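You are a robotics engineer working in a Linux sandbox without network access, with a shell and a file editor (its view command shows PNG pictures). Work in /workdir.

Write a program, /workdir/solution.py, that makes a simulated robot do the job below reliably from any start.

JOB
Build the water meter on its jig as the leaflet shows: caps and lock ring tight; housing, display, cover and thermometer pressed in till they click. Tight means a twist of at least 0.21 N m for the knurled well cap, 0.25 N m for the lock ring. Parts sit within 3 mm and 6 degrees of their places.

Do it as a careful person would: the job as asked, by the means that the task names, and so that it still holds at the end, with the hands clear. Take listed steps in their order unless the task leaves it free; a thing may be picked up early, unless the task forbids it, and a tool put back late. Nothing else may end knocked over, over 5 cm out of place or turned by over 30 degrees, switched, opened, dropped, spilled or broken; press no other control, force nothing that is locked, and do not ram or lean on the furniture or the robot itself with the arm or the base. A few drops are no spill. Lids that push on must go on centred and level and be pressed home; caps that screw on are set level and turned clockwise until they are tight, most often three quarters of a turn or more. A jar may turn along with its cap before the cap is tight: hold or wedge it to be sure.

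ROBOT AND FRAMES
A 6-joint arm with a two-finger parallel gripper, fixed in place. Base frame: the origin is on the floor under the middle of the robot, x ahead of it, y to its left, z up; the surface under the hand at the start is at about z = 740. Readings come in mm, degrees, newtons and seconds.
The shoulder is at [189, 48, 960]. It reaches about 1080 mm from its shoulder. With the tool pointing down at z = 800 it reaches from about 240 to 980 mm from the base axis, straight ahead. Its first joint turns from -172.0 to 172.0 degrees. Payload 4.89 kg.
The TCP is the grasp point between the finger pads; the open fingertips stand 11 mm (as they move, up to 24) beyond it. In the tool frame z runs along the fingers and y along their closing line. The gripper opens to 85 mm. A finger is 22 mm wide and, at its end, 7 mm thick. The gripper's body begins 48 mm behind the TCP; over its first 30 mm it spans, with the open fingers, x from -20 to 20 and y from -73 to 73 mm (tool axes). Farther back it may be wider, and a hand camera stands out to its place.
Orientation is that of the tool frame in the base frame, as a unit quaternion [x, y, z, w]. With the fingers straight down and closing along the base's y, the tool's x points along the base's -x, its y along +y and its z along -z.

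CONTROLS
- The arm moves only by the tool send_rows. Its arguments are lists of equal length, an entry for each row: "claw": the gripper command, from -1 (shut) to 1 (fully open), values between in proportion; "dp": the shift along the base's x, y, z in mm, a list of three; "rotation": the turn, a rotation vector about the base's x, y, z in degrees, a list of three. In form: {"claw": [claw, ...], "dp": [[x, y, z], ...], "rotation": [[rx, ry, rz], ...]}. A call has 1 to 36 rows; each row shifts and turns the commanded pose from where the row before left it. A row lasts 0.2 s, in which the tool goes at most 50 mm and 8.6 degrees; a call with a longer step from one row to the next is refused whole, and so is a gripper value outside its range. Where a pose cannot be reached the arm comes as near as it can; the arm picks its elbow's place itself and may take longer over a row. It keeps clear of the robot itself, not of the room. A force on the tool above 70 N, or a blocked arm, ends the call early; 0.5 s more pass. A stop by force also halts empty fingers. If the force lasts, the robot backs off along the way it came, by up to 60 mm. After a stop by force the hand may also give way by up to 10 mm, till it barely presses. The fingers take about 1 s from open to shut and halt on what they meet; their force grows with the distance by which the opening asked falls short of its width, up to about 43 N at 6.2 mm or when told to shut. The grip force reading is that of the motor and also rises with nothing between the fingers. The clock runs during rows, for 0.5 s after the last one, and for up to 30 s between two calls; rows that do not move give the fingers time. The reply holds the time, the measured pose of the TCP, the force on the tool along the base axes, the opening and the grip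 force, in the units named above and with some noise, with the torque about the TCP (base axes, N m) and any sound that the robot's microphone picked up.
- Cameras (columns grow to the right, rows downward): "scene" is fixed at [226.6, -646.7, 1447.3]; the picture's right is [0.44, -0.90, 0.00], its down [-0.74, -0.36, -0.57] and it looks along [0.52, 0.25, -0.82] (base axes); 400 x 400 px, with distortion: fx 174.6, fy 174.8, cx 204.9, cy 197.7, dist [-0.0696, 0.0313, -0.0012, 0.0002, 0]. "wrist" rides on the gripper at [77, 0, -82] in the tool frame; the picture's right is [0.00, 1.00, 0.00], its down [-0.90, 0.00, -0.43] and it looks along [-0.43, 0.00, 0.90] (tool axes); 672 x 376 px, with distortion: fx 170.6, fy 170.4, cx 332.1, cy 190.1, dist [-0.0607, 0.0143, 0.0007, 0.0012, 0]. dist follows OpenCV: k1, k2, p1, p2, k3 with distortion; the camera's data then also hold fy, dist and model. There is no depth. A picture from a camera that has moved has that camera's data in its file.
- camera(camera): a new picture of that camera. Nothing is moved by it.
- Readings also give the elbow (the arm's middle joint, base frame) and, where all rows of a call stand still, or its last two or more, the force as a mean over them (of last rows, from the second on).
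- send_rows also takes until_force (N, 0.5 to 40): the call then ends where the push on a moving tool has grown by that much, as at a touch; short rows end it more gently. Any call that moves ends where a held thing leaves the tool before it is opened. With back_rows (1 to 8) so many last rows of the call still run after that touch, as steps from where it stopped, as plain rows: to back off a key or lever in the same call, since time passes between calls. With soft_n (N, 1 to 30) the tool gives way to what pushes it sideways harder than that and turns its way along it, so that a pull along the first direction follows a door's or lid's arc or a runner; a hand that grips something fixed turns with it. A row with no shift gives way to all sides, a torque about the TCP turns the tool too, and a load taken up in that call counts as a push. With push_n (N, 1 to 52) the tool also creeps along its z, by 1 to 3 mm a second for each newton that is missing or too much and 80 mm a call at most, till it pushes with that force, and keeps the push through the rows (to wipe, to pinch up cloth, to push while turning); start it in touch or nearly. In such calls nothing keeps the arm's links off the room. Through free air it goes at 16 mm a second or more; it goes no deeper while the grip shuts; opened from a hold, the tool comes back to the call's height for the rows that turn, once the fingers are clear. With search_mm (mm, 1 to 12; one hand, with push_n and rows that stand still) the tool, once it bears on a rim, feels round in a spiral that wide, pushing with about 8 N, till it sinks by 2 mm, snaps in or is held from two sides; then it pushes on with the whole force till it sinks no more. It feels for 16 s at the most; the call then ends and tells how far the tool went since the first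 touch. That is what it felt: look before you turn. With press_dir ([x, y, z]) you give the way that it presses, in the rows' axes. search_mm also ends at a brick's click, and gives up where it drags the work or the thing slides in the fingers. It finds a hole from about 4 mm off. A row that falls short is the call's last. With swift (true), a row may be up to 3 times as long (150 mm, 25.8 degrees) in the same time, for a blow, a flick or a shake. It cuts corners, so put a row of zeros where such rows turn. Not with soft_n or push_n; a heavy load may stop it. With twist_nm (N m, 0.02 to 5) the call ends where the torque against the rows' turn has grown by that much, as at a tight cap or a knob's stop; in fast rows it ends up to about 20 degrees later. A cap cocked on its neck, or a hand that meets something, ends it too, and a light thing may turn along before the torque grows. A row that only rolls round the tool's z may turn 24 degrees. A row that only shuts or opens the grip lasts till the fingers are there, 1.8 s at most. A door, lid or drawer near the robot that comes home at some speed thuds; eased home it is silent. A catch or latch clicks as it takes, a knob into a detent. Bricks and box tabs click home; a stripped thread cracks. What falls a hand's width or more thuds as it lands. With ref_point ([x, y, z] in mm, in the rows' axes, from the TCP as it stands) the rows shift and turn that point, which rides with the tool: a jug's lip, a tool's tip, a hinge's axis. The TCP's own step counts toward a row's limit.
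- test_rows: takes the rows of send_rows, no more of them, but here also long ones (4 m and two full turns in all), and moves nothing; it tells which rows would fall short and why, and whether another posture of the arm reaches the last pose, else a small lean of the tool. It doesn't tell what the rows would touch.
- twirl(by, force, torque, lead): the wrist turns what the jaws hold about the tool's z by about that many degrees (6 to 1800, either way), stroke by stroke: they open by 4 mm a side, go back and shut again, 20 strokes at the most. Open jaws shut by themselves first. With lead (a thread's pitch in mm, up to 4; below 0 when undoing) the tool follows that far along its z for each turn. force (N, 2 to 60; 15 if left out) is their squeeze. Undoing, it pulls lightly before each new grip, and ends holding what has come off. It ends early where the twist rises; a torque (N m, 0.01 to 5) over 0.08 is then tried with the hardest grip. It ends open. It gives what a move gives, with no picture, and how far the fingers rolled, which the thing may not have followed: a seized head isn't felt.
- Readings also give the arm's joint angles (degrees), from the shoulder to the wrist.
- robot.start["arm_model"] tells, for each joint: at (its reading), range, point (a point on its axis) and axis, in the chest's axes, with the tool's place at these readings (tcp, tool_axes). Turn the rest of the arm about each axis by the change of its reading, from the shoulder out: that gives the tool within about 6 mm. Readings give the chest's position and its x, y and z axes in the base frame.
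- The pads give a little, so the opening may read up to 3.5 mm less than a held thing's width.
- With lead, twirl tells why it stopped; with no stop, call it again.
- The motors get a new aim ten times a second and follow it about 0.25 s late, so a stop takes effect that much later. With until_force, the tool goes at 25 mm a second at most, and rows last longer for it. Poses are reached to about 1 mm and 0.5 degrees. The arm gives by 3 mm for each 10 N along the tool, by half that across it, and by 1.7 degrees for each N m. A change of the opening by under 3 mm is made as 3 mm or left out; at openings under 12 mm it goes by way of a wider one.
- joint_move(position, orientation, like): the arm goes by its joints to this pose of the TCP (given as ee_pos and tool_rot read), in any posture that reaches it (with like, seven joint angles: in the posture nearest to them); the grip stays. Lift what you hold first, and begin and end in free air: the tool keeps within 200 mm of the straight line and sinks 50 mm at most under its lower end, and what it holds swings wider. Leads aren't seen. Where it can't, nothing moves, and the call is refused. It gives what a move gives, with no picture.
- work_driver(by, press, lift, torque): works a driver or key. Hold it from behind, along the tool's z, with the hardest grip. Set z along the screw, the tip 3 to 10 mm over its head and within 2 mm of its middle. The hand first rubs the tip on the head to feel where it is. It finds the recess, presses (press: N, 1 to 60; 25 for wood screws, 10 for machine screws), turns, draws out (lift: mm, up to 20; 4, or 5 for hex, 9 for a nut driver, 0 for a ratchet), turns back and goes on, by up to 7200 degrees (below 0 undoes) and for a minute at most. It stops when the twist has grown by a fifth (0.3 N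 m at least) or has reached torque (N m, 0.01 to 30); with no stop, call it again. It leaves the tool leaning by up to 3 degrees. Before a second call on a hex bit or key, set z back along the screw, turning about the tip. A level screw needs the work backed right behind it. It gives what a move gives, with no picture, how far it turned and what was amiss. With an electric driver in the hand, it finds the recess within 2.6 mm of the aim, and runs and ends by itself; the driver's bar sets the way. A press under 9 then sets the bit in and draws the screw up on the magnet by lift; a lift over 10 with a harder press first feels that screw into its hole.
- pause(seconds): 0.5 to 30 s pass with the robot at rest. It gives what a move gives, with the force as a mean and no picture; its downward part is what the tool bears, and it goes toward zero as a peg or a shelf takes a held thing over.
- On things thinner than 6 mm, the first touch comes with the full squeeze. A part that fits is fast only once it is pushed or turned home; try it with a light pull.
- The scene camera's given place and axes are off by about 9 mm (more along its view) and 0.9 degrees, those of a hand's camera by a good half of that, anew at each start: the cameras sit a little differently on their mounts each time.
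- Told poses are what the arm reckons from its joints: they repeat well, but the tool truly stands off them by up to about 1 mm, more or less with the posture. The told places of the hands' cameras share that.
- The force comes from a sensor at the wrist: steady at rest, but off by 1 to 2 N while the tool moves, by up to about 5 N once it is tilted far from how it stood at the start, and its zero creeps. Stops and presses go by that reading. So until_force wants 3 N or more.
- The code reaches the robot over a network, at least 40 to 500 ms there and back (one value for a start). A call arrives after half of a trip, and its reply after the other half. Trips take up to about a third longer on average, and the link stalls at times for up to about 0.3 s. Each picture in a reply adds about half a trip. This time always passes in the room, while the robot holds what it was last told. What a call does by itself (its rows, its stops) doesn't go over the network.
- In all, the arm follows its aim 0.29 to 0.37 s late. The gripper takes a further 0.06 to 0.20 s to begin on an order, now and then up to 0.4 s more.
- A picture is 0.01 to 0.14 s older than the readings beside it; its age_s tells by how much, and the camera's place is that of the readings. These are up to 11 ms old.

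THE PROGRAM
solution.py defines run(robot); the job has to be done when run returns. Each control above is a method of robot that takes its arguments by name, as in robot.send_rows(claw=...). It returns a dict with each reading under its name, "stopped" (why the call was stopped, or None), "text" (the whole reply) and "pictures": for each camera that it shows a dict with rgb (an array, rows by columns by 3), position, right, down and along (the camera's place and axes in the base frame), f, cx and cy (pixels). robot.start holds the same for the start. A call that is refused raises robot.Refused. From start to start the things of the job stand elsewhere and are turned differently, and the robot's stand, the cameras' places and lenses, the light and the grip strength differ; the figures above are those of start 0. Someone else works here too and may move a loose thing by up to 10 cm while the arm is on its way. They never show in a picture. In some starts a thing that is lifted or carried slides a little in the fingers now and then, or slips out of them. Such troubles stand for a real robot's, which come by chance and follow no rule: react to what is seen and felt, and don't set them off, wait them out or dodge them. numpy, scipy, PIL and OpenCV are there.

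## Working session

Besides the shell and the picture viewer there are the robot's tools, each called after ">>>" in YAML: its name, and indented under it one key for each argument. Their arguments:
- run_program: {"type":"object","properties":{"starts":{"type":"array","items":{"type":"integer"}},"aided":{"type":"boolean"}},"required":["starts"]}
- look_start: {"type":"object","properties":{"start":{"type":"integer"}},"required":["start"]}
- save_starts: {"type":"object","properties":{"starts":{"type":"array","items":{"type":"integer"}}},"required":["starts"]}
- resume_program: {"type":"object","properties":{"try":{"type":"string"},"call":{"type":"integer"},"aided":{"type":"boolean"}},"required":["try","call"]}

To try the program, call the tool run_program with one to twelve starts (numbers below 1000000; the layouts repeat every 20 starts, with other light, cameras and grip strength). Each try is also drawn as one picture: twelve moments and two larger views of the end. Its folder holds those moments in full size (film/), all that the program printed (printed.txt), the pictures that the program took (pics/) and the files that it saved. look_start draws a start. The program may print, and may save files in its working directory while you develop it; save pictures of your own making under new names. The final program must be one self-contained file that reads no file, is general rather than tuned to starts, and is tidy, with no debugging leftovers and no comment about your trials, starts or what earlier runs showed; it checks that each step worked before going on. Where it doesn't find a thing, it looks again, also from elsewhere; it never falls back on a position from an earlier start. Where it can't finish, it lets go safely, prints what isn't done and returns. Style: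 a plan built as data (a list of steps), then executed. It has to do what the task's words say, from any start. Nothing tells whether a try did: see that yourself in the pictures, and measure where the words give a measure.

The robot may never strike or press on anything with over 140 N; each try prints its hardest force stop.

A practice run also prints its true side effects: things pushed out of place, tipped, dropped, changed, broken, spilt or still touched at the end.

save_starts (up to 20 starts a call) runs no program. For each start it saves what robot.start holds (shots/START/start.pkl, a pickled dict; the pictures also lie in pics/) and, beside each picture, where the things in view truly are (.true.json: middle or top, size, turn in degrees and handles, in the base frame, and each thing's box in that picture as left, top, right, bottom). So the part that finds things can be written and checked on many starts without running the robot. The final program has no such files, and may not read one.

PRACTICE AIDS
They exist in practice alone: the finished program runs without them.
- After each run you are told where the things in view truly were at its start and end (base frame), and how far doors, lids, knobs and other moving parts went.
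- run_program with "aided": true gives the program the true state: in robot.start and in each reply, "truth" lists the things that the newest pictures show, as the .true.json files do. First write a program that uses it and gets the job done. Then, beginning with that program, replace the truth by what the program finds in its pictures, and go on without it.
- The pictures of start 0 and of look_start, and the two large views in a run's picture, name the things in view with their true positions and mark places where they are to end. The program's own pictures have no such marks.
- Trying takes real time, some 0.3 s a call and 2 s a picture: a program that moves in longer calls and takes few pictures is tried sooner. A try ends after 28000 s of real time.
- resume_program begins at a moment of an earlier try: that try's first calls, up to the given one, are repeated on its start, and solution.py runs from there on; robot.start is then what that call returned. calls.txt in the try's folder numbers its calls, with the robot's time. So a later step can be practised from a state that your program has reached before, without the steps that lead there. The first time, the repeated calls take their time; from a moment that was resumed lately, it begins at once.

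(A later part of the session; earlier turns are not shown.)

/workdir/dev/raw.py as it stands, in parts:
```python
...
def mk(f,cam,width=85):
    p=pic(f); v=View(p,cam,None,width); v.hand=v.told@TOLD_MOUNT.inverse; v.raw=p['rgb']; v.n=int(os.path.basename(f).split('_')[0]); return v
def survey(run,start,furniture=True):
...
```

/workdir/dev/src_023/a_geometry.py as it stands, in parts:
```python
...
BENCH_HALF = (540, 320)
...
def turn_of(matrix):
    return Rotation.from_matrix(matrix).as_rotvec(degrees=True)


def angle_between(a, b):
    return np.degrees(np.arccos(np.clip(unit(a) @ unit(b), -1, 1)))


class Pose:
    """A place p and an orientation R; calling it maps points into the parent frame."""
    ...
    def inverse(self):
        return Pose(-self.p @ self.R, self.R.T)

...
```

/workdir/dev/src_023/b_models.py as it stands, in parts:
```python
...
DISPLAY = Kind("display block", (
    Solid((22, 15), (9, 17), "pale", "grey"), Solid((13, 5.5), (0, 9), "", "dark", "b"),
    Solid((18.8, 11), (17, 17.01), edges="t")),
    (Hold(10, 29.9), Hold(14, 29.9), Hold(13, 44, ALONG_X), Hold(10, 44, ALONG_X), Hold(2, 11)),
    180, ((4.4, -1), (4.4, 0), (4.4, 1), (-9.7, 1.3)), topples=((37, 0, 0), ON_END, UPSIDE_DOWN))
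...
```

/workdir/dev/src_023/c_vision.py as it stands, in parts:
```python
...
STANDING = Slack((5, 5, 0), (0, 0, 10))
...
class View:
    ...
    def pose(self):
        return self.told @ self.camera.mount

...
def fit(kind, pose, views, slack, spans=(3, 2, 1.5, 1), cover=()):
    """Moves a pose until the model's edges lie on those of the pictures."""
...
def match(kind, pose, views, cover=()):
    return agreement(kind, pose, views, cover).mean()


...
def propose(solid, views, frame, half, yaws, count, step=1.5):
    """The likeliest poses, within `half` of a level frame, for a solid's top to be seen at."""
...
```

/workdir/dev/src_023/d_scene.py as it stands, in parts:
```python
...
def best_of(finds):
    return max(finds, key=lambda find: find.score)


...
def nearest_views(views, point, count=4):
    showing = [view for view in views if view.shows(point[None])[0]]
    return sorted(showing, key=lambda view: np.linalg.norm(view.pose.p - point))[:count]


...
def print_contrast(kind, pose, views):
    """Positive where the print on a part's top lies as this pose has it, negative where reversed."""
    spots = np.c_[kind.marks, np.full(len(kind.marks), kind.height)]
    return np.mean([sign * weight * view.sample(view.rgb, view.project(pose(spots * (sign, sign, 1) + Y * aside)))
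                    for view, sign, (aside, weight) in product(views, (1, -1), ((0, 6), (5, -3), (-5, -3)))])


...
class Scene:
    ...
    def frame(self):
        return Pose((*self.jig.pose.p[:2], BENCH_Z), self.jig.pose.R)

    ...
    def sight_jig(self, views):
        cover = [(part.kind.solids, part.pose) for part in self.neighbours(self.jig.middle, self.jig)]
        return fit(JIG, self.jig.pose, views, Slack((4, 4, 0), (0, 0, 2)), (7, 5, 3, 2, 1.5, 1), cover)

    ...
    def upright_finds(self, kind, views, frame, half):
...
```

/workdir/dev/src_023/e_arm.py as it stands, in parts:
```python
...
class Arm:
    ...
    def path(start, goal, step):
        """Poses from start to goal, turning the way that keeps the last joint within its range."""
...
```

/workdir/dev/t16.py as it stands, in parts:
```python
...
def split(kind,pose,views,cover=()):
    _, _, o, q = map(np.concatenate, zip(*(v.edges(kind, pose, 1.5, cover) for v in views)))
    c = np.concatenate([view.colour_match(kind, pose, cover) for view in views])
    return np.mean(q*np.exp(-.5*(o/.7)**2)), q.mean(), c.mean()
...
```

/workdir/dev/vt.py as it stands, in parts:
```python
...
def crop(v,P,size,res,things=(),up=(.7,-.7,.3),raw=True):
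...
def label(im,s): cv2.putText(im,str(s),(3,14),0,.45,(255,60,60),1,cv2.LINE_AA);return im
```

>>> run_program:
  starts: [312,313,314,315,316,317,318,319,320,321,322,323]

```text
start 312: the program ran to its end; ended at 1059 s after 470 calls; force stops 0; side effects: none; picture: runs/023_start312/film.png
truly, at the start (base frame, mm): mesh strainer middle [738.0, -68.0, 763.0], turned -158.0 degrees; non-return cartridge middle [728.0, -333.0, 759.0], turned 8.0 degrees; measuring chamber middle [649.0, -191.0, 763.0], turned -124.0 degrees; impeller middle [713.0, -179.0, 771.0], turned 138.0 degrees; drive magnet middle [242.0, -411.0, 744.0], turned 54.0 degrees; bowl seal middle [725.0, 8.0, 752.0], turned -140.0 degrees; sealing bell middle [656.0, -50.0, 759.0], turned -140.0 degrees; shield ring middle [318.0, -516.0, 750.0], turned 175.0 degrees; lithium cell middle [413.0, -401.0, 753.0], turned -48.0 degrees; lithium cell middle [377.0, -377.0, 753.0], turned 69.0 degrees; meter circuit board middle [221.0, -558.0, 759.0], turned -136.0 degrees; knurled well cap middle [741.0, -213.0, 755.0], turned 37.0 degrees; knurled well cap middle [807.0, -137.0, 755.0], turned -15.0 degrees; lock ring middle [587.0, -107.0, 756.0], turned -140.0 degrees; head housing middle [372.0, -585.0, 763.0], turned -136.0 degrees; display block middle [344.0, -325.0, 748.0], turned -83.0 degrees
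truly, at the end (base frame, mm): knurled well cap middle [602.0, -332.0, 796.0], turned 49.0 degrees; knurled well cap middle [522.0, -411.0, 796.0], turned -149.0 degrees; lock ring middle [562.0, -371.0, 806.0], turned 109.0 degrees; head housing middle [562.0, -371.0, 839.0], turned -135.0 degrees; display block middle [562.0, -371.0, 862.0], turned -135.0 degrees; head cover middle [562.0, -371.0, 856.0], turned -135.0 degrees; plug-in thermometer middle [505.0, -428.0, 803.0], turned -114.0 degrees; meter body jig middle [562.0, -371.0, 771.0], turned -135.0 degrees; wet parts tray middle [710.0, -114.0, 745.0], turned -140.0 degrees; head parts tray middle [317.0, -549.0, 748.0], turned -136.0 degrees
The water meter is built.

start 313: the program ran to its end; ended at 1084 s after 440 calls; force stops 0; side effects: none; picture: runs/023_start313/film.png
truly, at the start (base frame, mm): mesh strainer middle [950.0, -180.0, 759.0], turned -115.0 degrees; non-return cartridge middle [912.0, -218.0, 759.0], turned -116.0 degrees; measuring chamber middle [756.0, -142.0, 763.0], turned -51.0 degrees; impeller middle [779.0, -241.0, 771.0], turned -175.0 degrees; drive magnet middle [425.0, -354.0, 748.0], turned 152.0 degrees; bowl seal middle [819.0, 11.0, 752.0], turned -135.0 degrees; sealing bell middle [768.0, -57.0, 759.0], turned 158.0 degrees; shield ring middle [571.0, -506.0, 750.0], turned -102.0 degrees; lithium cell middle [559.0, -412.0, 753.0], turned -66.0 degrees; lithium cell middle [423.0, -446.0, 757.0], turned -50.0 degrees; meter circuit board middle [329.0, -513.0, 759.0], turned -139.0 degrees; knurled well cap middle [875.0, -82.0, 755.0], turned -43.0 degrees; knurled well cap middle [895.0, -127.0, 755.0], turned -130.0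 degrees; lock ring middle [692.0, -116.0, 756.0], turned -135.0 degrees; head housing middle [466.0, -536.0, 763.0], turned -162.0 degrees; display block middle [306.0, -420.0, 750.0], turned 114.0 degrees
truly, at the end (base frame, mm): knurled well cap middle [708.0, -296.0, 796.0], turned -22.0 degrees; knurled well cap middle [629.0, -375.0, 796.0], turned -111.0 degrees; lock ring middle [668.0, -336.0, 806.0], turned -140.0 degrees; head housing middle [668.0, -336.0, 839.0], turned -135.0 degrees; display block middle [668.0, -336.0, 862.0], turned -135.0 degrees; head cover middle [668.0, -336.0, 856.0], turned -134.0 degrees; plug-in thermometer middle [611.0, -393.0, 803.0], turned -152.0 degrees; meter body jig middle [668.0, -336.0, 771.0], turned -135.0 degrees; wet parts tray middle [815.0, -112.0, 745.0], turned -135.0 degrees; head parts tray middle [425.0, -509.0, 748.0], turned -139.0 degrees
The water meter is built.

start 314: the program ran to its end; ended at 905 s after 409 calls; force stops 0; side effects: none; picture: runs/023_start314/film.png
truly, at the start (base frame, mm): mesh strainer middle [778.0, 38.0, 763.0], turned -19.0 degrees; non-return cartridge middle [596.0, -96.0, 759.0], turned -167.0 degrees; measuring chamber middle [815.0, -77.0, 763.0], turned -150.0 degrees; impeller middle [766.0, -46.0, 771.0], turned -133.0 degrees; drive magnet middle [319.0, -353.0, 748.0], turned -139.0 degrees; bowl seal middle [755.0, 98.0, 752.0], turned -120.0 degrees; sealing bell middle [711.0, 20.0, 759.0], turned -120.0 degrees; shield ring middle [466.0, -444.0, 750.0], turned -139.0 degrees; lithium cell middle [372.0, -310.0, 757.0], turned -42.0 degrees; lithium cell middle [439.0, -283.0, 753.0], turned 0.0 degrees; meter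 circuit board middle [256.0, -453.0, 759.0], turned -139.0 degrees; knurled well cap middle [652.0, 54.0, 751.0], turned 55.0 degrees; knurled well cap middle [867.0, 18.0, 755.0], turned 146.0 degrees; lock ring middle [666.0, -58.0, 756.0], turned -120.0 degrees; head housing middle [406.0, -489.0, 763.0], turned -139.0 degrees; display block middle [241.0, -342.0, 748.0], turned -119.0 degrees
truly, at the end (base frame, mm): knurled well cap middle [558.0, -305.0, 796.0], turned 93.0 degrees; knurled well cap middle [637.0, -226.0, 796.0], turned 155.0 degrees; lock ring middle [598.0, -265.0, 806.0], turned -127.0 degrees; head housing middle [598.0, -265.0, 839.0], turned -135.0 degrees; display block middle [598.0, -266.0, 862.0], turned -135.0 degrees; head cover middle [598.0, -265.0, 856.0], turned -135.0 degrees; plug-in thermometer middle [540.0, -322.0, 803.0], turned -162.0 degrees; meter body jig middle [598.0, -265.0, 771.0], turned -135.0 degrees; head parts tray middle [352.0, -449.0, 748.0], turned -139.0 degrees; wet parts tray middle [784.0, -22.0, 745.0], turned -120.0 degrees
head housing: it slipped out of the fingers
The water meter is built.

start 315: the program ran to its end; ended at 1028 s after 466 calls; force stops 0; side effects: none; picture: runs/023_start315/film.png
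truly, at the start (base frame, mm): mesh strainer middle [966.0, -165.0, 759.0], turned 70.0 degrees; non-return cartridge middle [741.0, 19.0, 759.0], turned 26.0 degrees; measuring chamber middle [751.0, -175.0, 763.0], turned -135.0 degrees; impeller middle [815.0, -156.0, 771.0], turned -40.0 degrees; drive magnet middle [471.0, -315.0, 744.0], turned -154.0 degrees; bowl seal middle [819.0, 11.0, 752.0], turned -135.0 degrees; sealing bell middle [774.0, -57.0, 759.0], turned 11.0 degrees; shield ring middle [427.0, -547.0, 750.0], turned 132.0 degrees; lithium cell middle [556.0, -406.0, 753.0], turned -59.0 degrees; lithium cell middle [529.0, -366.0, 753.0], turned 164.0 degrees; meter circuit board middle [346.0, -561.0, 759.0], turned -138.0 degrees; knurled well cap middle [905.0, -239.0, 751.0], turned -141.0 degrees; knurled well cap middle [893.0, -107.0, 755.0], turned 113.0 degrees; lock ring middle [692.0, -116.0, 756.0], turned -135.0 degrees; head housing middle [509.0, -612.0, 763.0], turned -48.0 degrees; display block middle [374.0, -483.0, 752.0], turned -47.0 degrees
truly, at the end (base frame, mm): knurled well cap middle [629.0, -375.0, 796.0], turned 106.0 degrees; knurled well cap middle [708.0, -296.0, 796.0], turned 106.0 degrees; lock ring middle [668.0, -335.0, 806.0], turned -139.0 degrees; head housing middle [668.0, -335.0, 839.0], turned 45.0 degrees; display block middle [669.0, -335.0, 862.0], turned -135.0 degrees; head cover middle [668.0, -335.0, 856.0], turned -135.0 degrees; plug-in thermometer middle [611.0, -393.0, 803.0], turned -148.0 degrees; meter body jig middle [668.0, -335.0, 771.0], turned -135.0 degrees; wet parts tray middle [814.0, -111.0, 745.0], turned -135.0 degrees
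The water meter is built.

start 316: the program ran to its end; ended at 1512 s after 657 calls; force stops 0; side effects: none; picture: runs/023_start316/film.png
truly, at the start (base frame, mm): mesh strainer middle [744.0, -306.0, 763.0], turned 145.0 degrees; non-return cartridge middle [717.0, -276.0, 763.0], turned -166.0 degrees; measuring chamber middle [776.0, -202.0, 763.0], turned -105.0 degrees; impeller middle [761.0, -135.0, 771.0], turned -176.0 degrees; drive magnet middle [458.0, -530.0, 748.0], turned 176.0 degrees; bowl seal middle [795.0, -44.0, 752.0], turned -148.0 degrees; sealing bell middle [718.0, -92.0, 759.0], turned -148.0 degrees; shield ring middle [501.0, -578.0, 750.0], turned 171.0 degrees; lithium cell middle [392.0, -371.0, 753.0], turned -8.0 degrees; lithium cell middle [179.0, -549.0, 753.0], turned 62.0 degrees; meter circuit board middle [264.0, -578.0, 759.0], turned -135.0 degrees; knurled well cap middle [826.0, -158.0, 755.0], turned -145.0 degrees; knurled well cap middle [833.0, -93.0, 755.0], turned 70.0 degrees; lock ring middle [641.0, -139.0, 756.0], turned -148.0 degrees; head housing middle [416.0, -602.0, 763.0], turned -135.0 degrees; display block middle [286.0, -484.0, 752.0], turned 13.0 degrees
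truly, at the end (base frame, mm): knurled well cap middle [637.0, -368.0, 796.0], turned -153.0 degrees; knurled well cap middle [557.0, -447.0, 796.0], turned -56.0 degrees; lock ring middle [597.0, -407.0, 806.0], turned 161.0 degrees; head housing middle [597.0, -407.0, 839.0], turned -135.0 degrees; display block middle [598.0, -408.0, 862.0], turned 45.0 degrees; head cover middle [597.0, -407.0, 856.0], turned -135.0 degrees; plug-in thermometer middle [540.0, -464.0, 803.0], turned -165.0 degrees; meter body jig middle [597.0, -407.0, 771.0], turned -135.0 degrees; head parts tray middle [359.0, -567.0, 748.0], turned -135.0 degrees; wet parts tray middle [762.0, -163.0, 745.0], turned -148.0 degrees
drive magnet: it is not where it was
shield ring: it is not where it was
meter circuit board: it is not where it was
plug-in thermometer: something is in the fingers' way
plug-in thermometer: something is in the fingers' way
plug-in thermometer: something is in the fingers' way
head cover: it is not where it was
The water meter is built.

start 317: the program ran to its end; ended at 1404 s after 610 calls; force stops 0; side effects: none; picture: runs/023_start317/film.png
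truly, at the start (base frame, mm): mesh strainer middle [674.0, -78.0, 763.0], turned 85.0 degrees; non-return cartridge middle [774.0, -41.0, 763.0], turned 142.0 degrees; measuring chamber middle [660.0, -149.0, 763.0], turned 154.0 degrees; impeller middle [636.0, 89.0, 771.0], turned -124.0 degrees; drive magnet middle [502.0, -411.0, 744.0], turned -39.0 degrees; bowl seal middle [704.0, 111.0, 752.0], turned -140.0 degrees; sealing bell middle [765.0, 55.0, 759.0], turned 40.0 degrees; shield ring middle [414.0, -438.0, 750.0], turned -134.0 degrees; lithium cell middle [280.0, -292.0, 757.0], turned 7.0 degrees; lithium cell middle [301.0, -322.0, 757.0], turned -95.0 degrees; meter circuit board middle [188.0, -445.0, 759.0], turned -132.0 degrees; knurled well cap middle [831.0, -85.0, 751.0], turned 176.0 degrees; knurled well cap middle [762.0, -94.0, 755.0], turned -50.0 degrees; lock ring middle [559.0, -16.0, 756.0], turned 135.0 degrees; head housing middle [319.0, -464.0, 763.0], turned 64.0 degrees; display block middle [236.0, -333.0, 752.0], turned 118.0 degrees
truly, at the end (base frame, mm): knurled well cap middle [486.0, -305.0, 796.0], turned 77.0 degrees; knurled well cap middle [566.0, -226.0, 796.0], turned 11.0 degrees; lock ring middle [526.0, -265.0, 806.0], turned 130.0 degrees; head housing middle [526.0, -265.0, 839.0], turned 45.0 degrees; display block middle [526.0, -264.0, 862.0], turned -135.0 degrees; head cover middle [526.0, -265.0, 856.0], turned -135.0 degrees; plug-in thermometer middle [469.0, -322.0, 803.0], turned -147.0 degrees; meter body jig middle [526.0, -265.0, 771.0], turned -135.0 degrees; head parts tray middle [283.0, -430.0, 748.0], turned -132.0 degrees; wet parts tray middle [690.0, -10.0, 745.0], turned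 -140.0 degrees
knurled well cap: it slipped out of the fingers
The water meter is built.

start 318: the program ran to its end; ended at 941 s after 439 calls; force stops 0; side effects: none; picture: runs/023_start318/film.png
truly, at the start (base frame, mm): mesh strainer middle [732.0, -150.0, 763.0], turned 136.0 degrees; non-return cartridge middle [841.0, -104.0, 763.0], turned 119.0 degrees; measuring chamber middle [715.0, -100.0, 763.0], turned 40.0 degrees; impeller middle [747.0, -23.0, 771.0], turned -15.0 degrees; drive magnet middle [415.0, -268.0, 744.0], turned 81.0 degrees; bowl seal middle [745.0, 83.0, 752.0], turned -135.0 degrees; sealing bell middle [819.0, 31.0, 759.0], turned -51.0 degrees; shield ring middle [354.0, -379.0, 750.0], turned -168.0 degrees; lithium cell middle [307.0, -445.0, 757.0], turned -56.0 degrees; lithium cell middle [346.0, -316.0, 757.0], turned -47.0 degrees; meter circuit board middle [248.0, -425.0, 759.0], turned -135.0 degrees; knurled well cap middle [790.0, -83.0, 755.0], turned 113.0 degrees; knurled well cap middle [827.0, -163.0, 751.0], turned 81.0 degrees; lock ring middle [637.0, -72.0, 756.0], turned 120.0 degrees; head housing middle [400.0, -450.0, 763.0], turned -135.0 degrees; display block middle [500.0, -464.0, 749.0], turned -152.0 degrees
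truly, at the end (base frame, mm): knurled well cap middle [637.0, -226.0, 796.0], turned 105.0 degrees; knurled well cap middle [557.0, -305.0, 796.0], turned 131.0 degrees; lock ring middle [597.0, -265.0, 806.0], turned 114.0 degrees; head housing middle [597.0, -265.0, 839.0], turned -135.0 degrees; display block middle [598.0, -266.0, 862.0], turned -135.0 degrees; head cover middle [597.0, -265.0, 856.0], turned -135.0 degrees; plug-in thermometer middle [540.0, -323.0, 803.0], turned -91.0 degrees; meter body jig middle [597.0, -265.0, 771.0], turned -135.0 degrees; wet parts tray middle [742.0, -40.0, 745.0], turned -135.0 degrees; head parts tray middle [343.0, -415.0, 748.0], turned -135.0 degrees
The water meter is built.

start 319: the program ran to its end; ended at 1000 s after 455 calls; force stops 0; side effects: none; picture: runs/023_start319/film.png
truly, at the start (base frame, mm): mesh strainer middle [954.0, -123.0, 763.0], turned -30.0 degrees; non-return cartridge middle [1030.0, -107.0, 763.0], turned 52.0 degrees; measuring chamber middle [944.0, -62.0, 763.0], turned 28.0 degrees; impeller middle [943.0, -172.0, 771.0], turned 161.0 degrees; drive magnet middle [450.0, -346.0, 744.0], turned -92.0 degrees; bowl seal middle [946.0, 81.0, 752.0], turned -137.0 degrees; sealing bell middle [888.0, -13.0, 759.0], turned -127.0 degrees; shield ring middle [604.0, -380.0, 750.0], turned 44.0 degrees; lithium cell middle [552.0, -370.0, 757.0], turned 174.0 degrees; lithium cell middle [579.0, -624.0, 753.0], turned 97.0 degrees; meter circuit board middle [441.0, -472.0, 759.0], turned -135.0 degrees; knurled well cap middle [890.0, -127.0, 755.0], turned 146.0 degrees; knurled well cap middle [1078.0, -47.0, 755.0], turned -84.0 degrees;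 lock ring middle [813.0, -55.0, 756.0], turned -30.0 degrees; head housing middle [607.0, -504.0, 763.0], turned -21.0 degrees; display block middle [589.0, -300.0, 749.0], turned 154.0 degrees
truly, at the end (base frame, mm): knurled well cap middle [814.0, -261.0, 796.0], turned 154.0 degrees; knurled well cap middle [735.0, -340.0, 796.0], turned -73.0 degrees; lock ring middle [774.0, -301.0, 806.0], turned -77.0 degrees; head housing middle [774.0, -301.0, 839.0], turned 45.0 degrees; display block middle [774.0, -301.0, 862.0], turned -135.0 degrees; head cover middle [774.0, -301.0, 856.0], turned -135.0 degrees; plug-in thermometer middle [717.0, -358.0, 803.0], turned 179.0 degrees; meter body jig middle [774.0, -301.0, 771.0], turned -135.0 degrees; head parts tray middle [536.0, -461.0, 748.0], turned -135.0 degrees; wet parts tray middle [937.0, -42.0, 745.0], turned -137.0 degrees
The water meter is built.

start 320: the program ran to its end; ended at 1185 s after 552 calls; force stops 0; side effects: none; picture: runs/023_start320/film.png
truly, at the start (base frame, mm): mesh strainer middle [765.0, -236.0, 763.0], turned 34.0 degrees; non-return cartridge middle [814.0, -143.0, 763.0], turned -62.0 degrees; measuring chamber middle [698.0, -52.0, 763.0], turned -89.0 degrees; impeller middle [800.0, -98.0, 771.0], turned -8.0 degrees; drive magnet middle [340.0, -431.0, 748.0], turned -34.0 degrees; bowl seal middle [782.0, -1.0, 752.0], turned -138.0 degrees; sealing bell middle [900.0, -139.0, 759.0], turned 39.0 degrees; shield ring middle [342.0, -505.0, 750.0], turned 55.0 degrees; lithium cell middle [331.0, -559.0, 757.0], turned 44.0 degrees; lithium cell middle [471.0, -413.0, 753.0], turned 48.0 degrees; meter circuit board middle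 [263.0, -547.0, 759.0], turned -136.0 degrees; knurled well cap middle [865.0, -72.0, 755.0], turned -118.0 degrees; knurled well cap middle [792.0, -202.0, 755.0], turned 45.0 degrees; lock ring middle [648.0, -121.0, 756.0], turned -138.0 degrees; head housing middle [415.0, -574.0, 763.0], turned -136.0 degrees; display block middle [475.0, -488.0, 752.0], turned 98.0 degrees
truly, at the end (base frame, mm): knurled well cap middle [672.0, -331.0, 796.0], turned 143.0 degrees; knurled well cap middle [593.0, -411.0, 796.0], turned -68.0 degrees; lock ring middle [633.0, -371.0, 806.0], turned -129.0 degrees; head housing middle [633.0, -371.0, 839.0], turned -135.0 degrees; display block middle [633.0, -371.0, 862.0], turned -135.0 degrees; head cover middle [633.0, -371.0, 856.0], turned -135.0 degrees; plug-in thermometer middle [576.0, -428.0, 803.0], turned -107.0 degrees; meter body jig middle [633.0, -371.0, 771.0], turned -135.0 degrees; wet parts tray middle [771.0, -124.0, 745.0], turned -138.0 degrees; head parts tray middle [359.0, -538.0, 748.0], turned -136.0 degrees
sealing bell: it slipped out of the fingers
The water meter is built.

start 321: the program ran to its end; ended at 1083 s after 429 calls; force stops 0; side effects: none; picture: runs/023_start321/film.png
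truly, at the start (base frame, mm): non-return cartridge middle [602.0, -33.0, 759.0], turned -100.0 degrees; measuring chamber middle [740.0, -84.0, 763.0], turned -132.0 degrees; impeller middle [813.0, 32.0, 771.0], turned 117.0 degrees; drive magnet middle [472.0, -295.0, 748.0], turned -31.0 degrees; bowl seal middle [799.0, 106.0, 752.0], turned -132.0 degrees; sealing bell middle [739.0, 40.0, 759.0], turned -132.0 degrees; shield ring middle [426.0, -199.0, 746.0], turned 56.0 degrees; lithium cell middle [315.0, -470.0, 757.0], turned 142.0 degrees; lithium cell middle [271.0, -313.0, 753.0], turned -156.0 degrees; meter circuit board middle [299.0, -401.0, 759.0], turned -135.0 degrees; knurled well cap middle [863.0, -21.0, 755.0], turned -58.0 degrees; knurled well cap middle [628.0, 49.0, 751.0], turned 61.0 degrees; lock ring middle [678.0, -27.0, 756.0], turned -132.0 degrees; head housing middle [461.0, -438.0, 763.0], turned -135.0 degrees; display block middle [345.0, -296.0, 752.0], turned -135.0 degrees; head cover middle [387.0, -489.0, 764.0], turned -135.0 degrees
truly, at the end (base frame, mm): knurled well cap middle [672.0, -190.0, 796.0], turned -54.0 degrees; knurled well cap middle [593.0, -269.0, 796.0], turned 79.0 degrees; lock ring middle [633.0, -230.0, 806.0], turned -139.0 degrees; head housing middle [633.0, -230.0, 839.0], turned 45.0 degrees; display block middle [632.0, -230.0, 862.0], turned -135.0 degrees; head cover middle [633.0, -230.0, 856.0], turned -135.0 degrees; plug-in thermometer middle [575.0, -287.0, 803.0], turned -158.0 degrees; meter body jig middle [633.0, -230.0, 771.0], turned -135.0 degrees; head parts tray middle [394.0, -391.0, 748.0], turned -135.0 degrees; wet parts tray middle [801.0, -17.0, 745.0],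 turned -132.0 degrees
head housing: it is not where it was
The water meter is built.

start 322: the program ran to its end; ended at 1181 s after 505 calls; force stops 0; side effects: none; picture: runs/023_start322/film.png
truly, at the start (base frame, mm): mesh strainer middle [855.0, -152.0, 763.0], turned 140.0 degrees; non-return cartridge middle [864.0, -102.0, 763.0], turned -38.0 degrees; measuring chamber middle [775.0, -156.0, 763.0], turned -103.0 degrees; impeller middle [812.0, -60.0, 771.0], turned -140.0 degrees; bowl seal middle [800.0, 42.0, 752.0], turned -130.0 degrees; sealing bell middle [813.0, -224.0, 759.0], turned 20.0 degrees; shield ring middle [425.0, -465.0, 750.0], turned -122.0 degrees; lithium cell middle [555.0, -572.0, 753.0], turned -7.0 degrees; lithium cell middle [396.0, -328.0, 753.0], turned -71.0 degrees; meter circuit board middle [334.0, -507.0, 759.0], turned -135.0 degrees; knurled well cap middle [873.0, -12.0, 755.0], turned -139.0 degrees; knurled well cap middle [748.0, -20.0, 755.0], turned 12.0 degrees; lock ring middle [684.0, -96.0, 756.0], turned -130.0 degrees; head housing middle [503.0, -519.0, 763.0], turned -152.0 degrees; display block middle [472.0, -407.0, 752.0], turned -2.0 degrees; head cover middle [423.0, -595.0, 764.0], turned -135.0 degrees
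truly, at the end (base frame, mm): knurled well cap middle [629.0, -375.0, 796.0], turned 93.0 degrees; knurled well cap middle [708.0, -296.0, 796.0], turned 9.0 degrees; lock ring middle [668.0, -336.0, 806.0], turned -138.0 degrees; head housing middle [668.0, -336.0, 839.0], turned -135.0 degrees; display block middle [669.0, -336.0, 862.0], turned -135.0 degrees; head cover middle [668.0, -336.0, 856.0], turned -135.0 degrees; plug-in thermometer middle [611.0, -393.0, 803.0], turned 139.0 degrees; meter body jig middle [668.0, -336.0, 771.0], turned -135.0 degrees; wet parts tray middle [806.0, -81.0, 745.0], turned -130.0 degrees; head parts tray middle [430.0, -496.0, 748.0], turned -135.0 degrees
The water meter is built.

start 323: the program ran to its end; ended at 1003 s after 461 calls; force stops 0; side effects: none; picture: runs/023_start323/film.png
truly, at the start (base frame, mm): mesh strainer middle [721.0, -226.0, 763.0], turned 91.0 degrees; non-return cartridge middle [702.0, -156.0, 763.0], turned -170.0 degrees; measuring chamber middle [621.0, -163.0, 763.0], turned -138.0 degrees; impeller middle [688.0, -103.0, 771.0], turned -138.0 degrees; drive magnet middle [265.0, -571.0, 748.0], turned -62.0 degrees; bowl seal middle [700.0, 20.0, 752.0], turned -138.0 degrees; sealing bell middle [632.0, -40.0, 759.0], turned -138.0 degrees; shield ring middle [356.0, -342.0, 746.0], turned 126.0 degrees; lithium cell middle [351.0, -435.0, 757.0], turned -5.0 degrees; lithium cell middle [276.0, -388.0, 757.0], turned 130.0 degrees; meter circuit board middle [199.0, -560.0, 759.0], turned -125.0 degrees; knurled well cap middle [755.0, -24.0, 755.0], turned 28.0 degrees; knurled well cap middle [774.0, -132.0, 755.0], turned 114.0 degrees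; lock ring middle [565.0, -100.0, 756.0], turned -138.0 degrees; head housing middle [353.0, -558.0, 763.0], turned -125.0 degrees; display block middle [269.0, -312.0, 748.0], turned -130.0 degrees
truly, at the end (base frame, mm): knurled well cap middle [566.0, -297.0, 796.0], turned 34.0 degrees; knurled well cap middle [486.0, -375.0, 796.0], turned -8.0 degrees; lock ring middle [526.0, -336.0, 806.0], turned 170.0 degrees; head housing middle [526.0, -336.0, 839.0], turned -136.0 degrees; display block middle [526.0, -336.0, 862.0], turned -135.0 degrees; head cover middle [526.0, -336.0, 856.0], turned -135.0 degrees; plug-in thermometer middle [468.0, -393.0, 803.0], turned -166.0 degrees; meter body jig middle [526.0, -336.0, 771.0], turned -135.0 degrees; wet parts tray middle [688.0, -103.0, 745.0], turned -138.0 degrees; head parts tray middle [292.0, -533.0, 748.0], turned -125.0 degrees
The water meter is built.
```

```bash
cd /workdir/dev; cat raw.py; ls ../runs/023_start316 ../runs/023_start316/film; ls ../runs/023_start316/pics | wc -l; head -c 1500 ../runs/023_start316/calls.txt
```

```text
"""pictures of an untraced try"""
from vt import *
import glob,json,os
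def folder(run,start): return glob.glob(f'/workdir/runs/{int(run):03d}_start{start}')[0]
def pic(f):
    p=json.load(open(f[:-3]+'json')); p['rgb']=cv2.imread(f)[:,:,::-1].copy(); return p
def files(run,start): return sorted(glob.glob(folder(run,start)+'/pics/*_wrist.png'),key=lambda f:int(os.path.basename(f).split('_')[0]))
def mk(f,cam,width=85):
    p=pic(f); v=View(p,cam,None,width); v.hand=v.told@TOLD_MOUNT.inverse; v.raw=p['rgb']; v.n=int(os.path.basename(f).split('_')[0]); return v
def survey(run,start,furniture=True):
    fs=files(run,start); cam=Camera()
    bench=find_bench([View(pic(fs[0].replace('wrist','scene')),Camera()),View(pic(fs[0]),cam)]); sc=Scene(bench)
    for k in range(1,6):
        jig=find_jig([mk(fs[k],cam)],bench)
        if jig.score>GOOD: break
    sc.jig.pose=jig.pose; views=[mk(f,cam) for f in fs[k+1:k+14]]
    calibrate(cam,[sc.jig],views,(8,6,5,4,4,3,3,2,2,1.5,1))
    sc.over=mk(fs[k],cam)
    if furniture:
        sc.find_furniture(views); calibrate(cam,[sc.jig,*sc.trays],views,(2,1.5,1,1))
    return sc,cam,views,fs
../runs/023_start316:
calls.txt
film
film.png
pics
printed.txt
solution.py

../runs/023_start316/film:
00_0s.png
01_36s.png
02_110s.png
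03_161s.png
04_243s.png
05_337s.png
06_522s.png
07_720s.png
08_947s.png
09_1118s.png
10_1328s.png
11_1512s.png
296
1 4.0 s send_rows
2 5.3 s send_rows
3 5.5 s camera
4 8.5 s send_rows
5 9.8 s send_rows
6 10.0 s camera
7 12.6 s send_rows
8 12.8 s camera
9 14.9 s send_rows
10 15.1 s camera
11 18.0 s send_rows
12 18.2 s camera
13 21.0 s send_rows
14 21.1 s camera
15 23.7 s send_rows
16 23.9 s camera
17 26.8 s send_rows
18 27.0 s camera
19 30.0 s send_rows
20 30.2 s camera
21 32.8 s send_rows
22 32.9 s camera
23 35.7 s send_rows
24 35.9 s camera
25 38.5 s send_rows
26 38.6 s camera
27 40.8 s send_rows
28 41.0 s camera
29 43.6 s send_rows
30 43.8 s camera
31 78.7 s send_rows
32 78.9 s camera
33 82.9 s send_rows
34 83.1 s camera
35 87.0 s send_rows
36 87.2 s camera
37 97.6 s send_rows
38 101.9 s send_rows
39 103.1 s send_rows
40 103.3 s camera
41 104.7 s send_rows
42 106.3 s send_rows
43 108.2 s send_rows
44 109.7 s send_rows
45 111.7 s send_rows
46 113.0 s send_rows
47 116.6 s send_rows
48 118.5 s send_rows
49 119.9 s send_rows
50 120.1 s camera
51 122.9 s send_rows
52 124.1 s send_rows
53 124.3 s camera
54 125.7 s send_rows
55 127.2 s send_rows
56 129.7 s send_rows
57 131.2 s send_rows
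58 135.1 s send_rows
59 136.3 s send_rows
60 138.3 s send_rows
61 141.5 s send_rows
62 143.4 s send_rows
63 144.8 s send_rows
64 145.0 s camera
65 149.8 s send_rows
66 151.1 s send_rows
67 151.3 s camera
68 152.7 s send_rows
69 154.3 s send_rows
70 156.2 s send_rows
71 157.7 s send_rows
72 160.7 s send_rows
73 162.0 s send_rows
74 164.8 s send_rows
75 166.4 s send_rows
76 168.9 s send_rows
77 172.1 s send_rows
```

View /workdir/runs/023_start316/film.png

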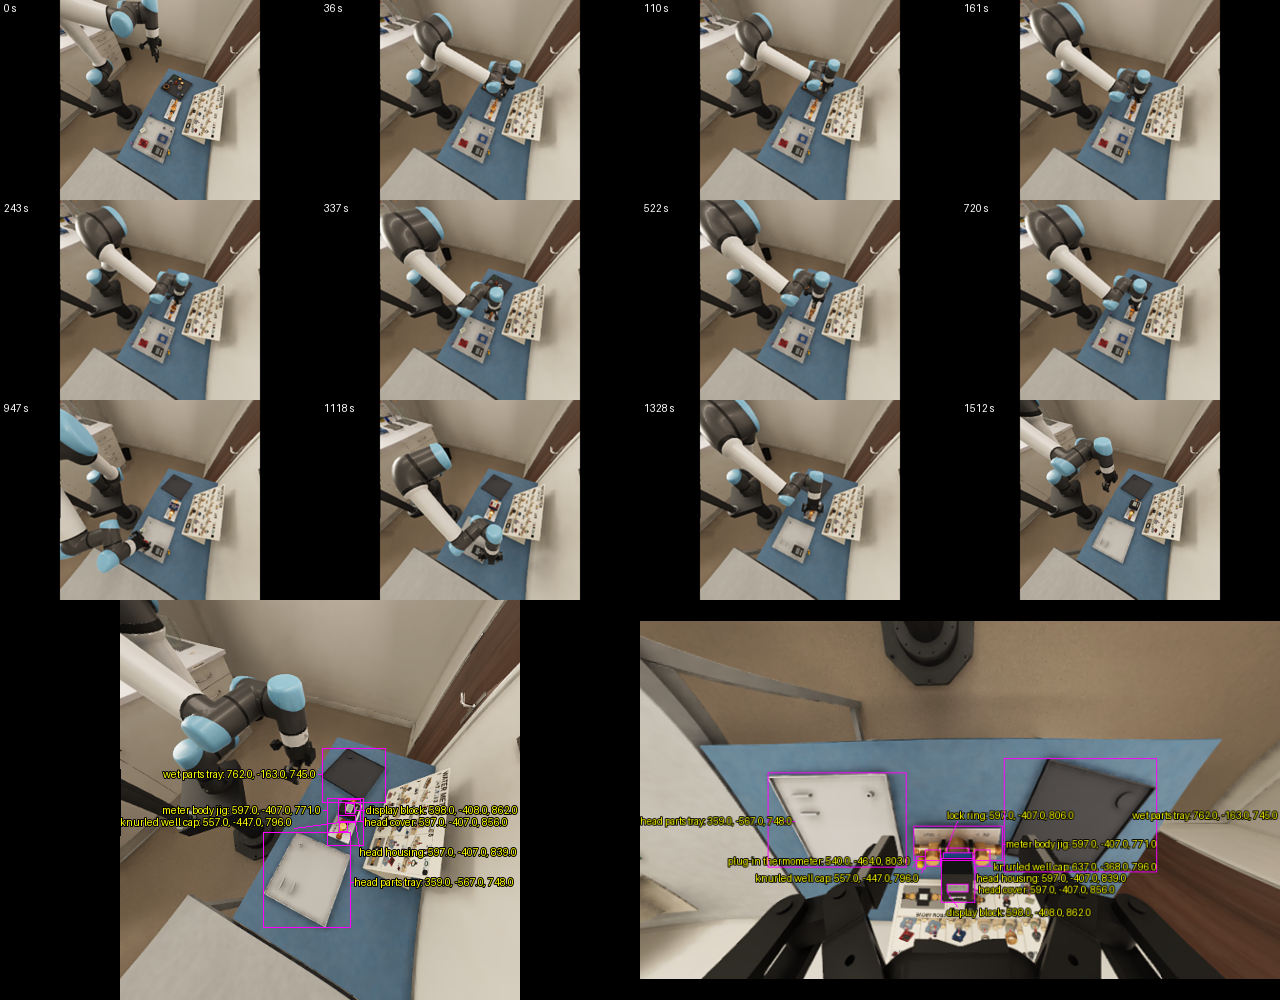

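```bash
cd /workdir/dev; cat vt.py | head -60; cat > t70.py <<'E'
from raw import *
import sys
run,start=sys.argv[1:3]
sc,cam,views,fs=survey(run,start)
print('mount',cam.mount.p,turn_of(cam.mount.R),'jig',sc.jig.pose.p,sc.jig.pose.yaw,[ (t.pose.p,t.pose.yaw) for t in sc.trays])
for f in fs[14:]:
    v=mk(f,cam); q=sc.frame.inverse(v.hand.p); print(v.n,np.round(q).astype(int).tolist(),round(angle_between(v.hand.R[:,2],-Z)),end=' | ')
E
python3 t70.py 23 316 | sed 's/, /,/g'
```

```text
import S, dl, numpy as np, cv2, pickle
from S import *
np.set_printoptions(precision=2,suppress=True,linewidth=170)
MOUNT=Pose((77,0,-82),Rotation.from_matrix(np.array([[0,1,0],[-.9028,0,-.43],[-.43,0,.9028]]).T).as_matrix())
def mkviews(L,cam):
    out=[]
    for e in L:
        v=View(e['pic'],cam,None,e['r']['width']); v.hand=v.told@MOUNT.inverse; v.tag=e['tag']; v.raw=e['pic']['rgb']; out.append(v)
    return out
def crop(v,P,size,res,things=(),up=(.7,-.7,.3),raw=True):
    P=np.array(P,float);d=unit(P-v.pose.p);u=unit(np.cross(d,up));w=np.cross(d,u)
    a,b=np.meshgrid(np.arange(-size/2,size/2,res),np.arange(-size/2,size/2,res))
    im=np.uint8(255*v.sample(v.raw if hasattr(v,'raw') else (v.rgb*255).astype(np.uint8),v.project(P+a[...,None]*u+b[...,None]*w),cv2.INTER_CUBIC)+.5)
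    for kind,pose in things:
        pts=pose(outline(kind.solids,pose.inverse(v.pose.p),1.5)[0]);r=pts-v.pose.p;q=v.pose.p+r*(((P-v.pose.p)@d)/(r@d))[:,None]-P
        for x,y in zip((q@u+size/2)/res,(q@w+size/2)/res):
            if 0<=x<im.shape[1]-1 and 0<=y<im.shape[0]-1: im[int(y+.5),int(x+.5)]=(0,255,0) if kind.solids[0].top!='green' else (255,0,255)
    return im
def label(im,s): cv2.putText(im,str(s),(3,14),0,.45,(255,60,60),1,cv2.LINE_AA);return im
mount [-0.75 -0.16  6.32] [0.02 0.03 0.24] jig [ 597.61 -407.15  740.  ] -135.02408661042833 [(array([ 359.61,-567.87, 740.  ]),np.float64(-134.97965990191858)),(array([ 760.8 ,-161.76, 740.  ]),np.float64(-148.17370124509173))]
37 [-148,-105,123] 0 | 40 [371,104,80] 30 | 42 [331,132,77] 30 | 45 [290,104,77] 30 | 51 [-174,32,83] 0 | 63 [-55,1,123] 0 | 67 [-177,-7,84] 0 | 80 [57,1,123] 0 | 84 [-337,-14,66] 0 | 158 [-55,1,130] 0 | 162 [-387,-55,67] 0 | 230 [57,-1,128] 0 | 232 [151,-103,123] 0 | 234 [351,-102,123] 0 | 236 [350,47,123] 0 | 238 [151,48,123] 0 | 240 [-16,-10,106] 0 | 242 [-9,-7,107] 30 | 244 [-1,67,99] 0 | 247 [10,-7,108] 30 | 249 [17,-11,104] 0 | 251 [-150,48,123] 0 | 253 [-349,48,123] 0 | 255 [-349,-102,123] 0 | 257 [-149,-102,123] 0 | 260 [-270,-19,80] 0 | 271 [1,1,132] 0 | 273 [-308,-76,102] 0 | 284 [1,1,144] 0 | 287 [-396,-116,51] 0 | 298 [2,1,129] 0 | 300 [41,15,123] 30 | 302 [1,43,122] 30 | 304 [-39,15,122] 30 | 307 [187,-14,55] 0 | 310 [227,0,89] 30 | 313 [187,29,78] 30 | 315 [147,2,77] 30 | 319 [186,-10,55] 0 | 330 [2,2,155] 0 | 333 [-308,-137,75] 0 | 343 [1,0,151] 0 | 347 [-221,-158,61] 0 | 383 [1,0,134] 0 | 386 [189,50,56] 0 | 390 [230,64,87] 30 | 392 [190,93,78] 30 | 394 [148,65,77] 30 | 396 [239,-29,79] 30 | 398 [199,-2,77] 30 | 400 [158,-30,78] 30 | 405 [198,-45,56] 0 | 415 [1,1,150] 0 | 418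 [268,7,76] 0 | 427 [1,2,114] 0 | 429 [2,2,113] 1 | 437 [0,0,146] 1 | 441 [121,-170,67] 0 | 452 [1,28,169] 0 | 455 [398,-193,67] 0 | 465 [1,-27,169] 0 | 468 [358,-118,67] 0 | 471 [398,-103,89] 30 | 473 [359,-75,82] 30 | 475 [316,-103,82] 30 | 480 [358,-114,66] 0 | 488 [1,1,143] 0 | 493 [1,1,185] 0 | 496 [275,-169,61] 0 | 500 [273,-170,61] 0 | 516 [3,0,192] 0 | 519 [346,96,59] 30 | 526 [371,103,88] 30 | 528 [330,132,79] 30 | 530 [290,104,77] 30 | 535 [346,96,59] 30 | 542 [370,102,89] 30 | 544 [331,132,79] 30 | 546 [290,104,77] 30 | 550 [345,95,58] 15 | 558 [372,104,90] 30 | 560 [331,133,78] 30 | 562 [291,105,77] 30 | 564 [371,103,78] 30 | 566 [332,132,77] 30 | 568 [291,103,77] 30 | 571 [150,-102,123] 0 | 573 [351,-104,123] 0 | 575 [351,46,122] 0 | 577 [151,47,123] 0 | 580 [-16,-11,156] 0 | 582 [-8,-7,160] 30 | 585 [2,68,121] 0 | 589 [11,-6,161] 30 | 591 [18,-11,156] 0 | 594 [-149,49,123] 0 | 596 [-349,49,123] 0 | 598 [-349,-100,123] 0 | 600 [-149,-101,123] 0 | 602 [389,112,79] 30 | 604 [349,140,77] 30 | 606 [307,111,77] 30 | 608 [-377,-162,108] 0 | 610 [-198,-161,108] 0 | 612 [-17,-163,108] 0 | 614 [163,-164,108] 0 | 617 [343,-165,108] 0 | 619 [370,15,108] 0 | 621 [199,16,108] 0 | 624 [19,17,155] 0 | 627 [-161,18,108] 0 | 629 [-341,19,108] 0 | 631 [387,111,79] 30 | 633 [348,139,76] 30 | 635 [308,112,77] 30 | 638 [112,11,195] 30 | 640 [72,39,193] 30 | 642 [32,10,194] 30 | 645 [108,12,163] 30 | 647 [68,39,162] 30 | 649 [29,11,161] 30 | 653 [344,95,59] 15 | 664 [40,-124,89] 30 | 667 [-1,-95,78] 30 | 669 [-41,-123,78] 30 | 673 [-20,-146,54] 60 | 686 [95,-7,129] 30 | 689 [358,7,78] 0 | 691 [399,22,83] 30 | 693 [359,50,78] 30 | 695 [318,23,78] 30 | 698 [357,11,73] 0 | 712 [2,1,175] 0 | 
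```

```bash
cd /workdir/dev; cat > t71.py <<'E'
from raw import *
import sys
run,start=sys.argv[1:3]
sc,cam,views,fs=survey(run,start)
F={int(os.path.basename(f).split('_')[0]):f for f in fs}
ims=[]
for a in sys.argv[3:]:
    n,*p=a.split(':'); v=mk(F[int(n)],cam)
    size=float(p[3]) if len(p)>3 else 110
    P=sc.frame([float(x) for x in p[:3]]) if p else np.r_[(v.hand.p+v.hand.R[:,2]*(v.hand.p[2]-750)/-v.hand.R[2,2])]
    ims.append(label(cv2.resize(crop(v,P,size,size/260),(260,260)),n))
while len(ims)%5: ims.append(ims[0]*0)
cv2.imwrite('a.png',np.vstack([np.hstack(ims[i:i+5]) for i in range(0,len(ims),5)])[:,:,::-1])
E
python3 t71.py 23 316 307 319 386 405 468 480 496 500 516:0:0:130 519 535 550 653 689 698
```

```text
(no output)
```

View /workdir/dev/a.png

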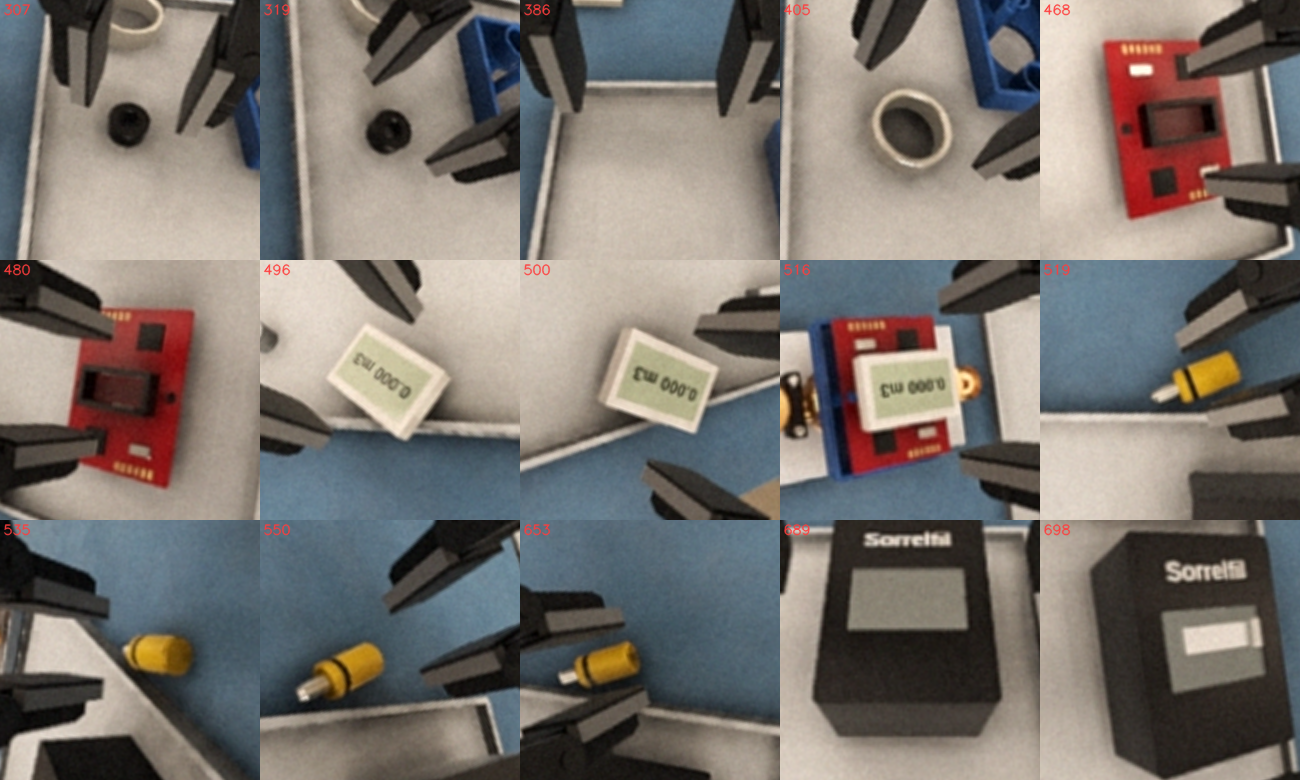

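```bash
cd /workdir/dev; cat > t72.py <<'E'
from raw import *
import sys
sc,cam,views,fs=survey(23,316)
F={int(os.path.basename(f).split('_')[0]):f for f in fs}
vs=[mk(F[n],cam) for n in (232,234,236,238,240,242,244,247,249,251,253,255,257)]
print('jig',sc.jig.pose.p, sc.sight_jig([mk(F[230],cam)]).p, sc.sight_jig(vs).p)
for V in (views,vs):
  for tray,side in zip(sc.trays,(1,-1)):
    top = tray.kind.solids[0]._replace(top=tray.kind.solids[1].top, hole=())
    for s in propose(top, V, sc.frame @ Pose((300 * side, -60, 0)), (270, 230), np.arange(-30, 31, 2), 3, 3):
        p=fit(tray.kind,s,V,STANDING); q=tray.pose.inverse@p
        print(tray.kind.name,(tray.pose.inverse@s).p,q.p,round(q.yaw,2),round(match(tray.kind,p,V),3),'at old',round(match(tray.kind,tray.pose,V),3))
# display
for n in (496,500,516):
    v=mk(F[n],cam,44)
    for d in ((0,0,0),(2,-3.5,0)):
        p=Pose((286,-484,744),yaw=13)+sc.frame.R@d if n<510 else sc.frame@Pose((0,0,113.6),yaw=180)
        p=fit(DISPLAY,p,[v],STANDING); print(n,p.p,round(p.yaw,1),round(match(DISPLAY,p,[v]),2),round(print_contrast(DISPLAY,p,[v]),3))
f=best_of(sc.upright_finds(DISPLAY,views,sc.bench,BENCH_HALF)); print(f.score,f.pose.p,f.pose.yaw,f.pose.tilt,print_contrast(DISPLAY,f.pose,nearest_views(views,f.middle)))
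E
python3 t72.py
```

```text
jig [ 597.61 -407.15  740.  ] [ 597.01 -408.26  740.  ] [ 597.23 -407.97  740.  ]
head parts tray [-2.96 -1.48 -0.  ] [-0. -0. -0.] 0.0 0.574 at old 0.574
head parts tray [ -3.   -58.48   0.  ] [  0.03 -60.4    0.  ] 0.01 0.281 at old 0.574
head parts tray [105.04  -1.56  -0.  ] [107.37  -0.17  -0.  ] -0.11 0.219 at old 0.574
wet parts tray [ 0.35  2.39 -0.  ] [ 0.67  0.95 -0.  ] 0.53 0.384 at old 0.463
wet parts tray [ 0.82 79.51  0.  ] [ 0.17 80.57  0.  ] 0.64 0.095 at old 0.463
wet parts tray [55.66  2.99 -0.  ] [56.54  1.63 -0.  ] 0.93 0.053 at old 0.463
head parts tray [ 0.04 -1.48 -0.  ] [ 0.09 -0.03  0.  ] 0.01 0.587 at old 0.584
head parts tray [ -0.   -58.48   0.  ] [  0.12 -60.38   0.  ] -0.0 0.281 at old 0.584
head parts tray [105.04  -1.56  -0.  ] [106.97  -0.17  -0.  ] -0.09 0.217 at old 0.584
wet parts tray [ 0.35  2.39 -0.  ] [-0.18 -0.09 -0.  ] -0.08 0.491 at old 0.488
wet parts tray [-0.74 72.99  0.  ] [ 0.45 74.85  0.  ] 1.14 0.099 at old 0.488
wet parts tray [ 14.   -56.04  -0.  ] [ 14.11 -55.24  -0.  ] 13.24 0.134 at old 0.488
496 [ 285.41 -484.35  744.  ] 12.8 0.83 0.189
496 [ 282.33 -485.04  744.  ] 12.8 0.58 0.003
500 [ 285.44 -484.58  744.  ] 12.8 0.88 0.157
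500 [ 282.08 -485.33  744.  ] 12.8 0.66 -0.017
516 [ 597.4  -409.04  853.6 ] 44.7 0.77 0.185
516 [ 597.4  -409.04  853.6 ] 44.7 0.77 0.185
0.701725830254331 [ 285.71 -484.47  744.  ] 12.81947077168894 0.00011459665254114654 0.14813516
```

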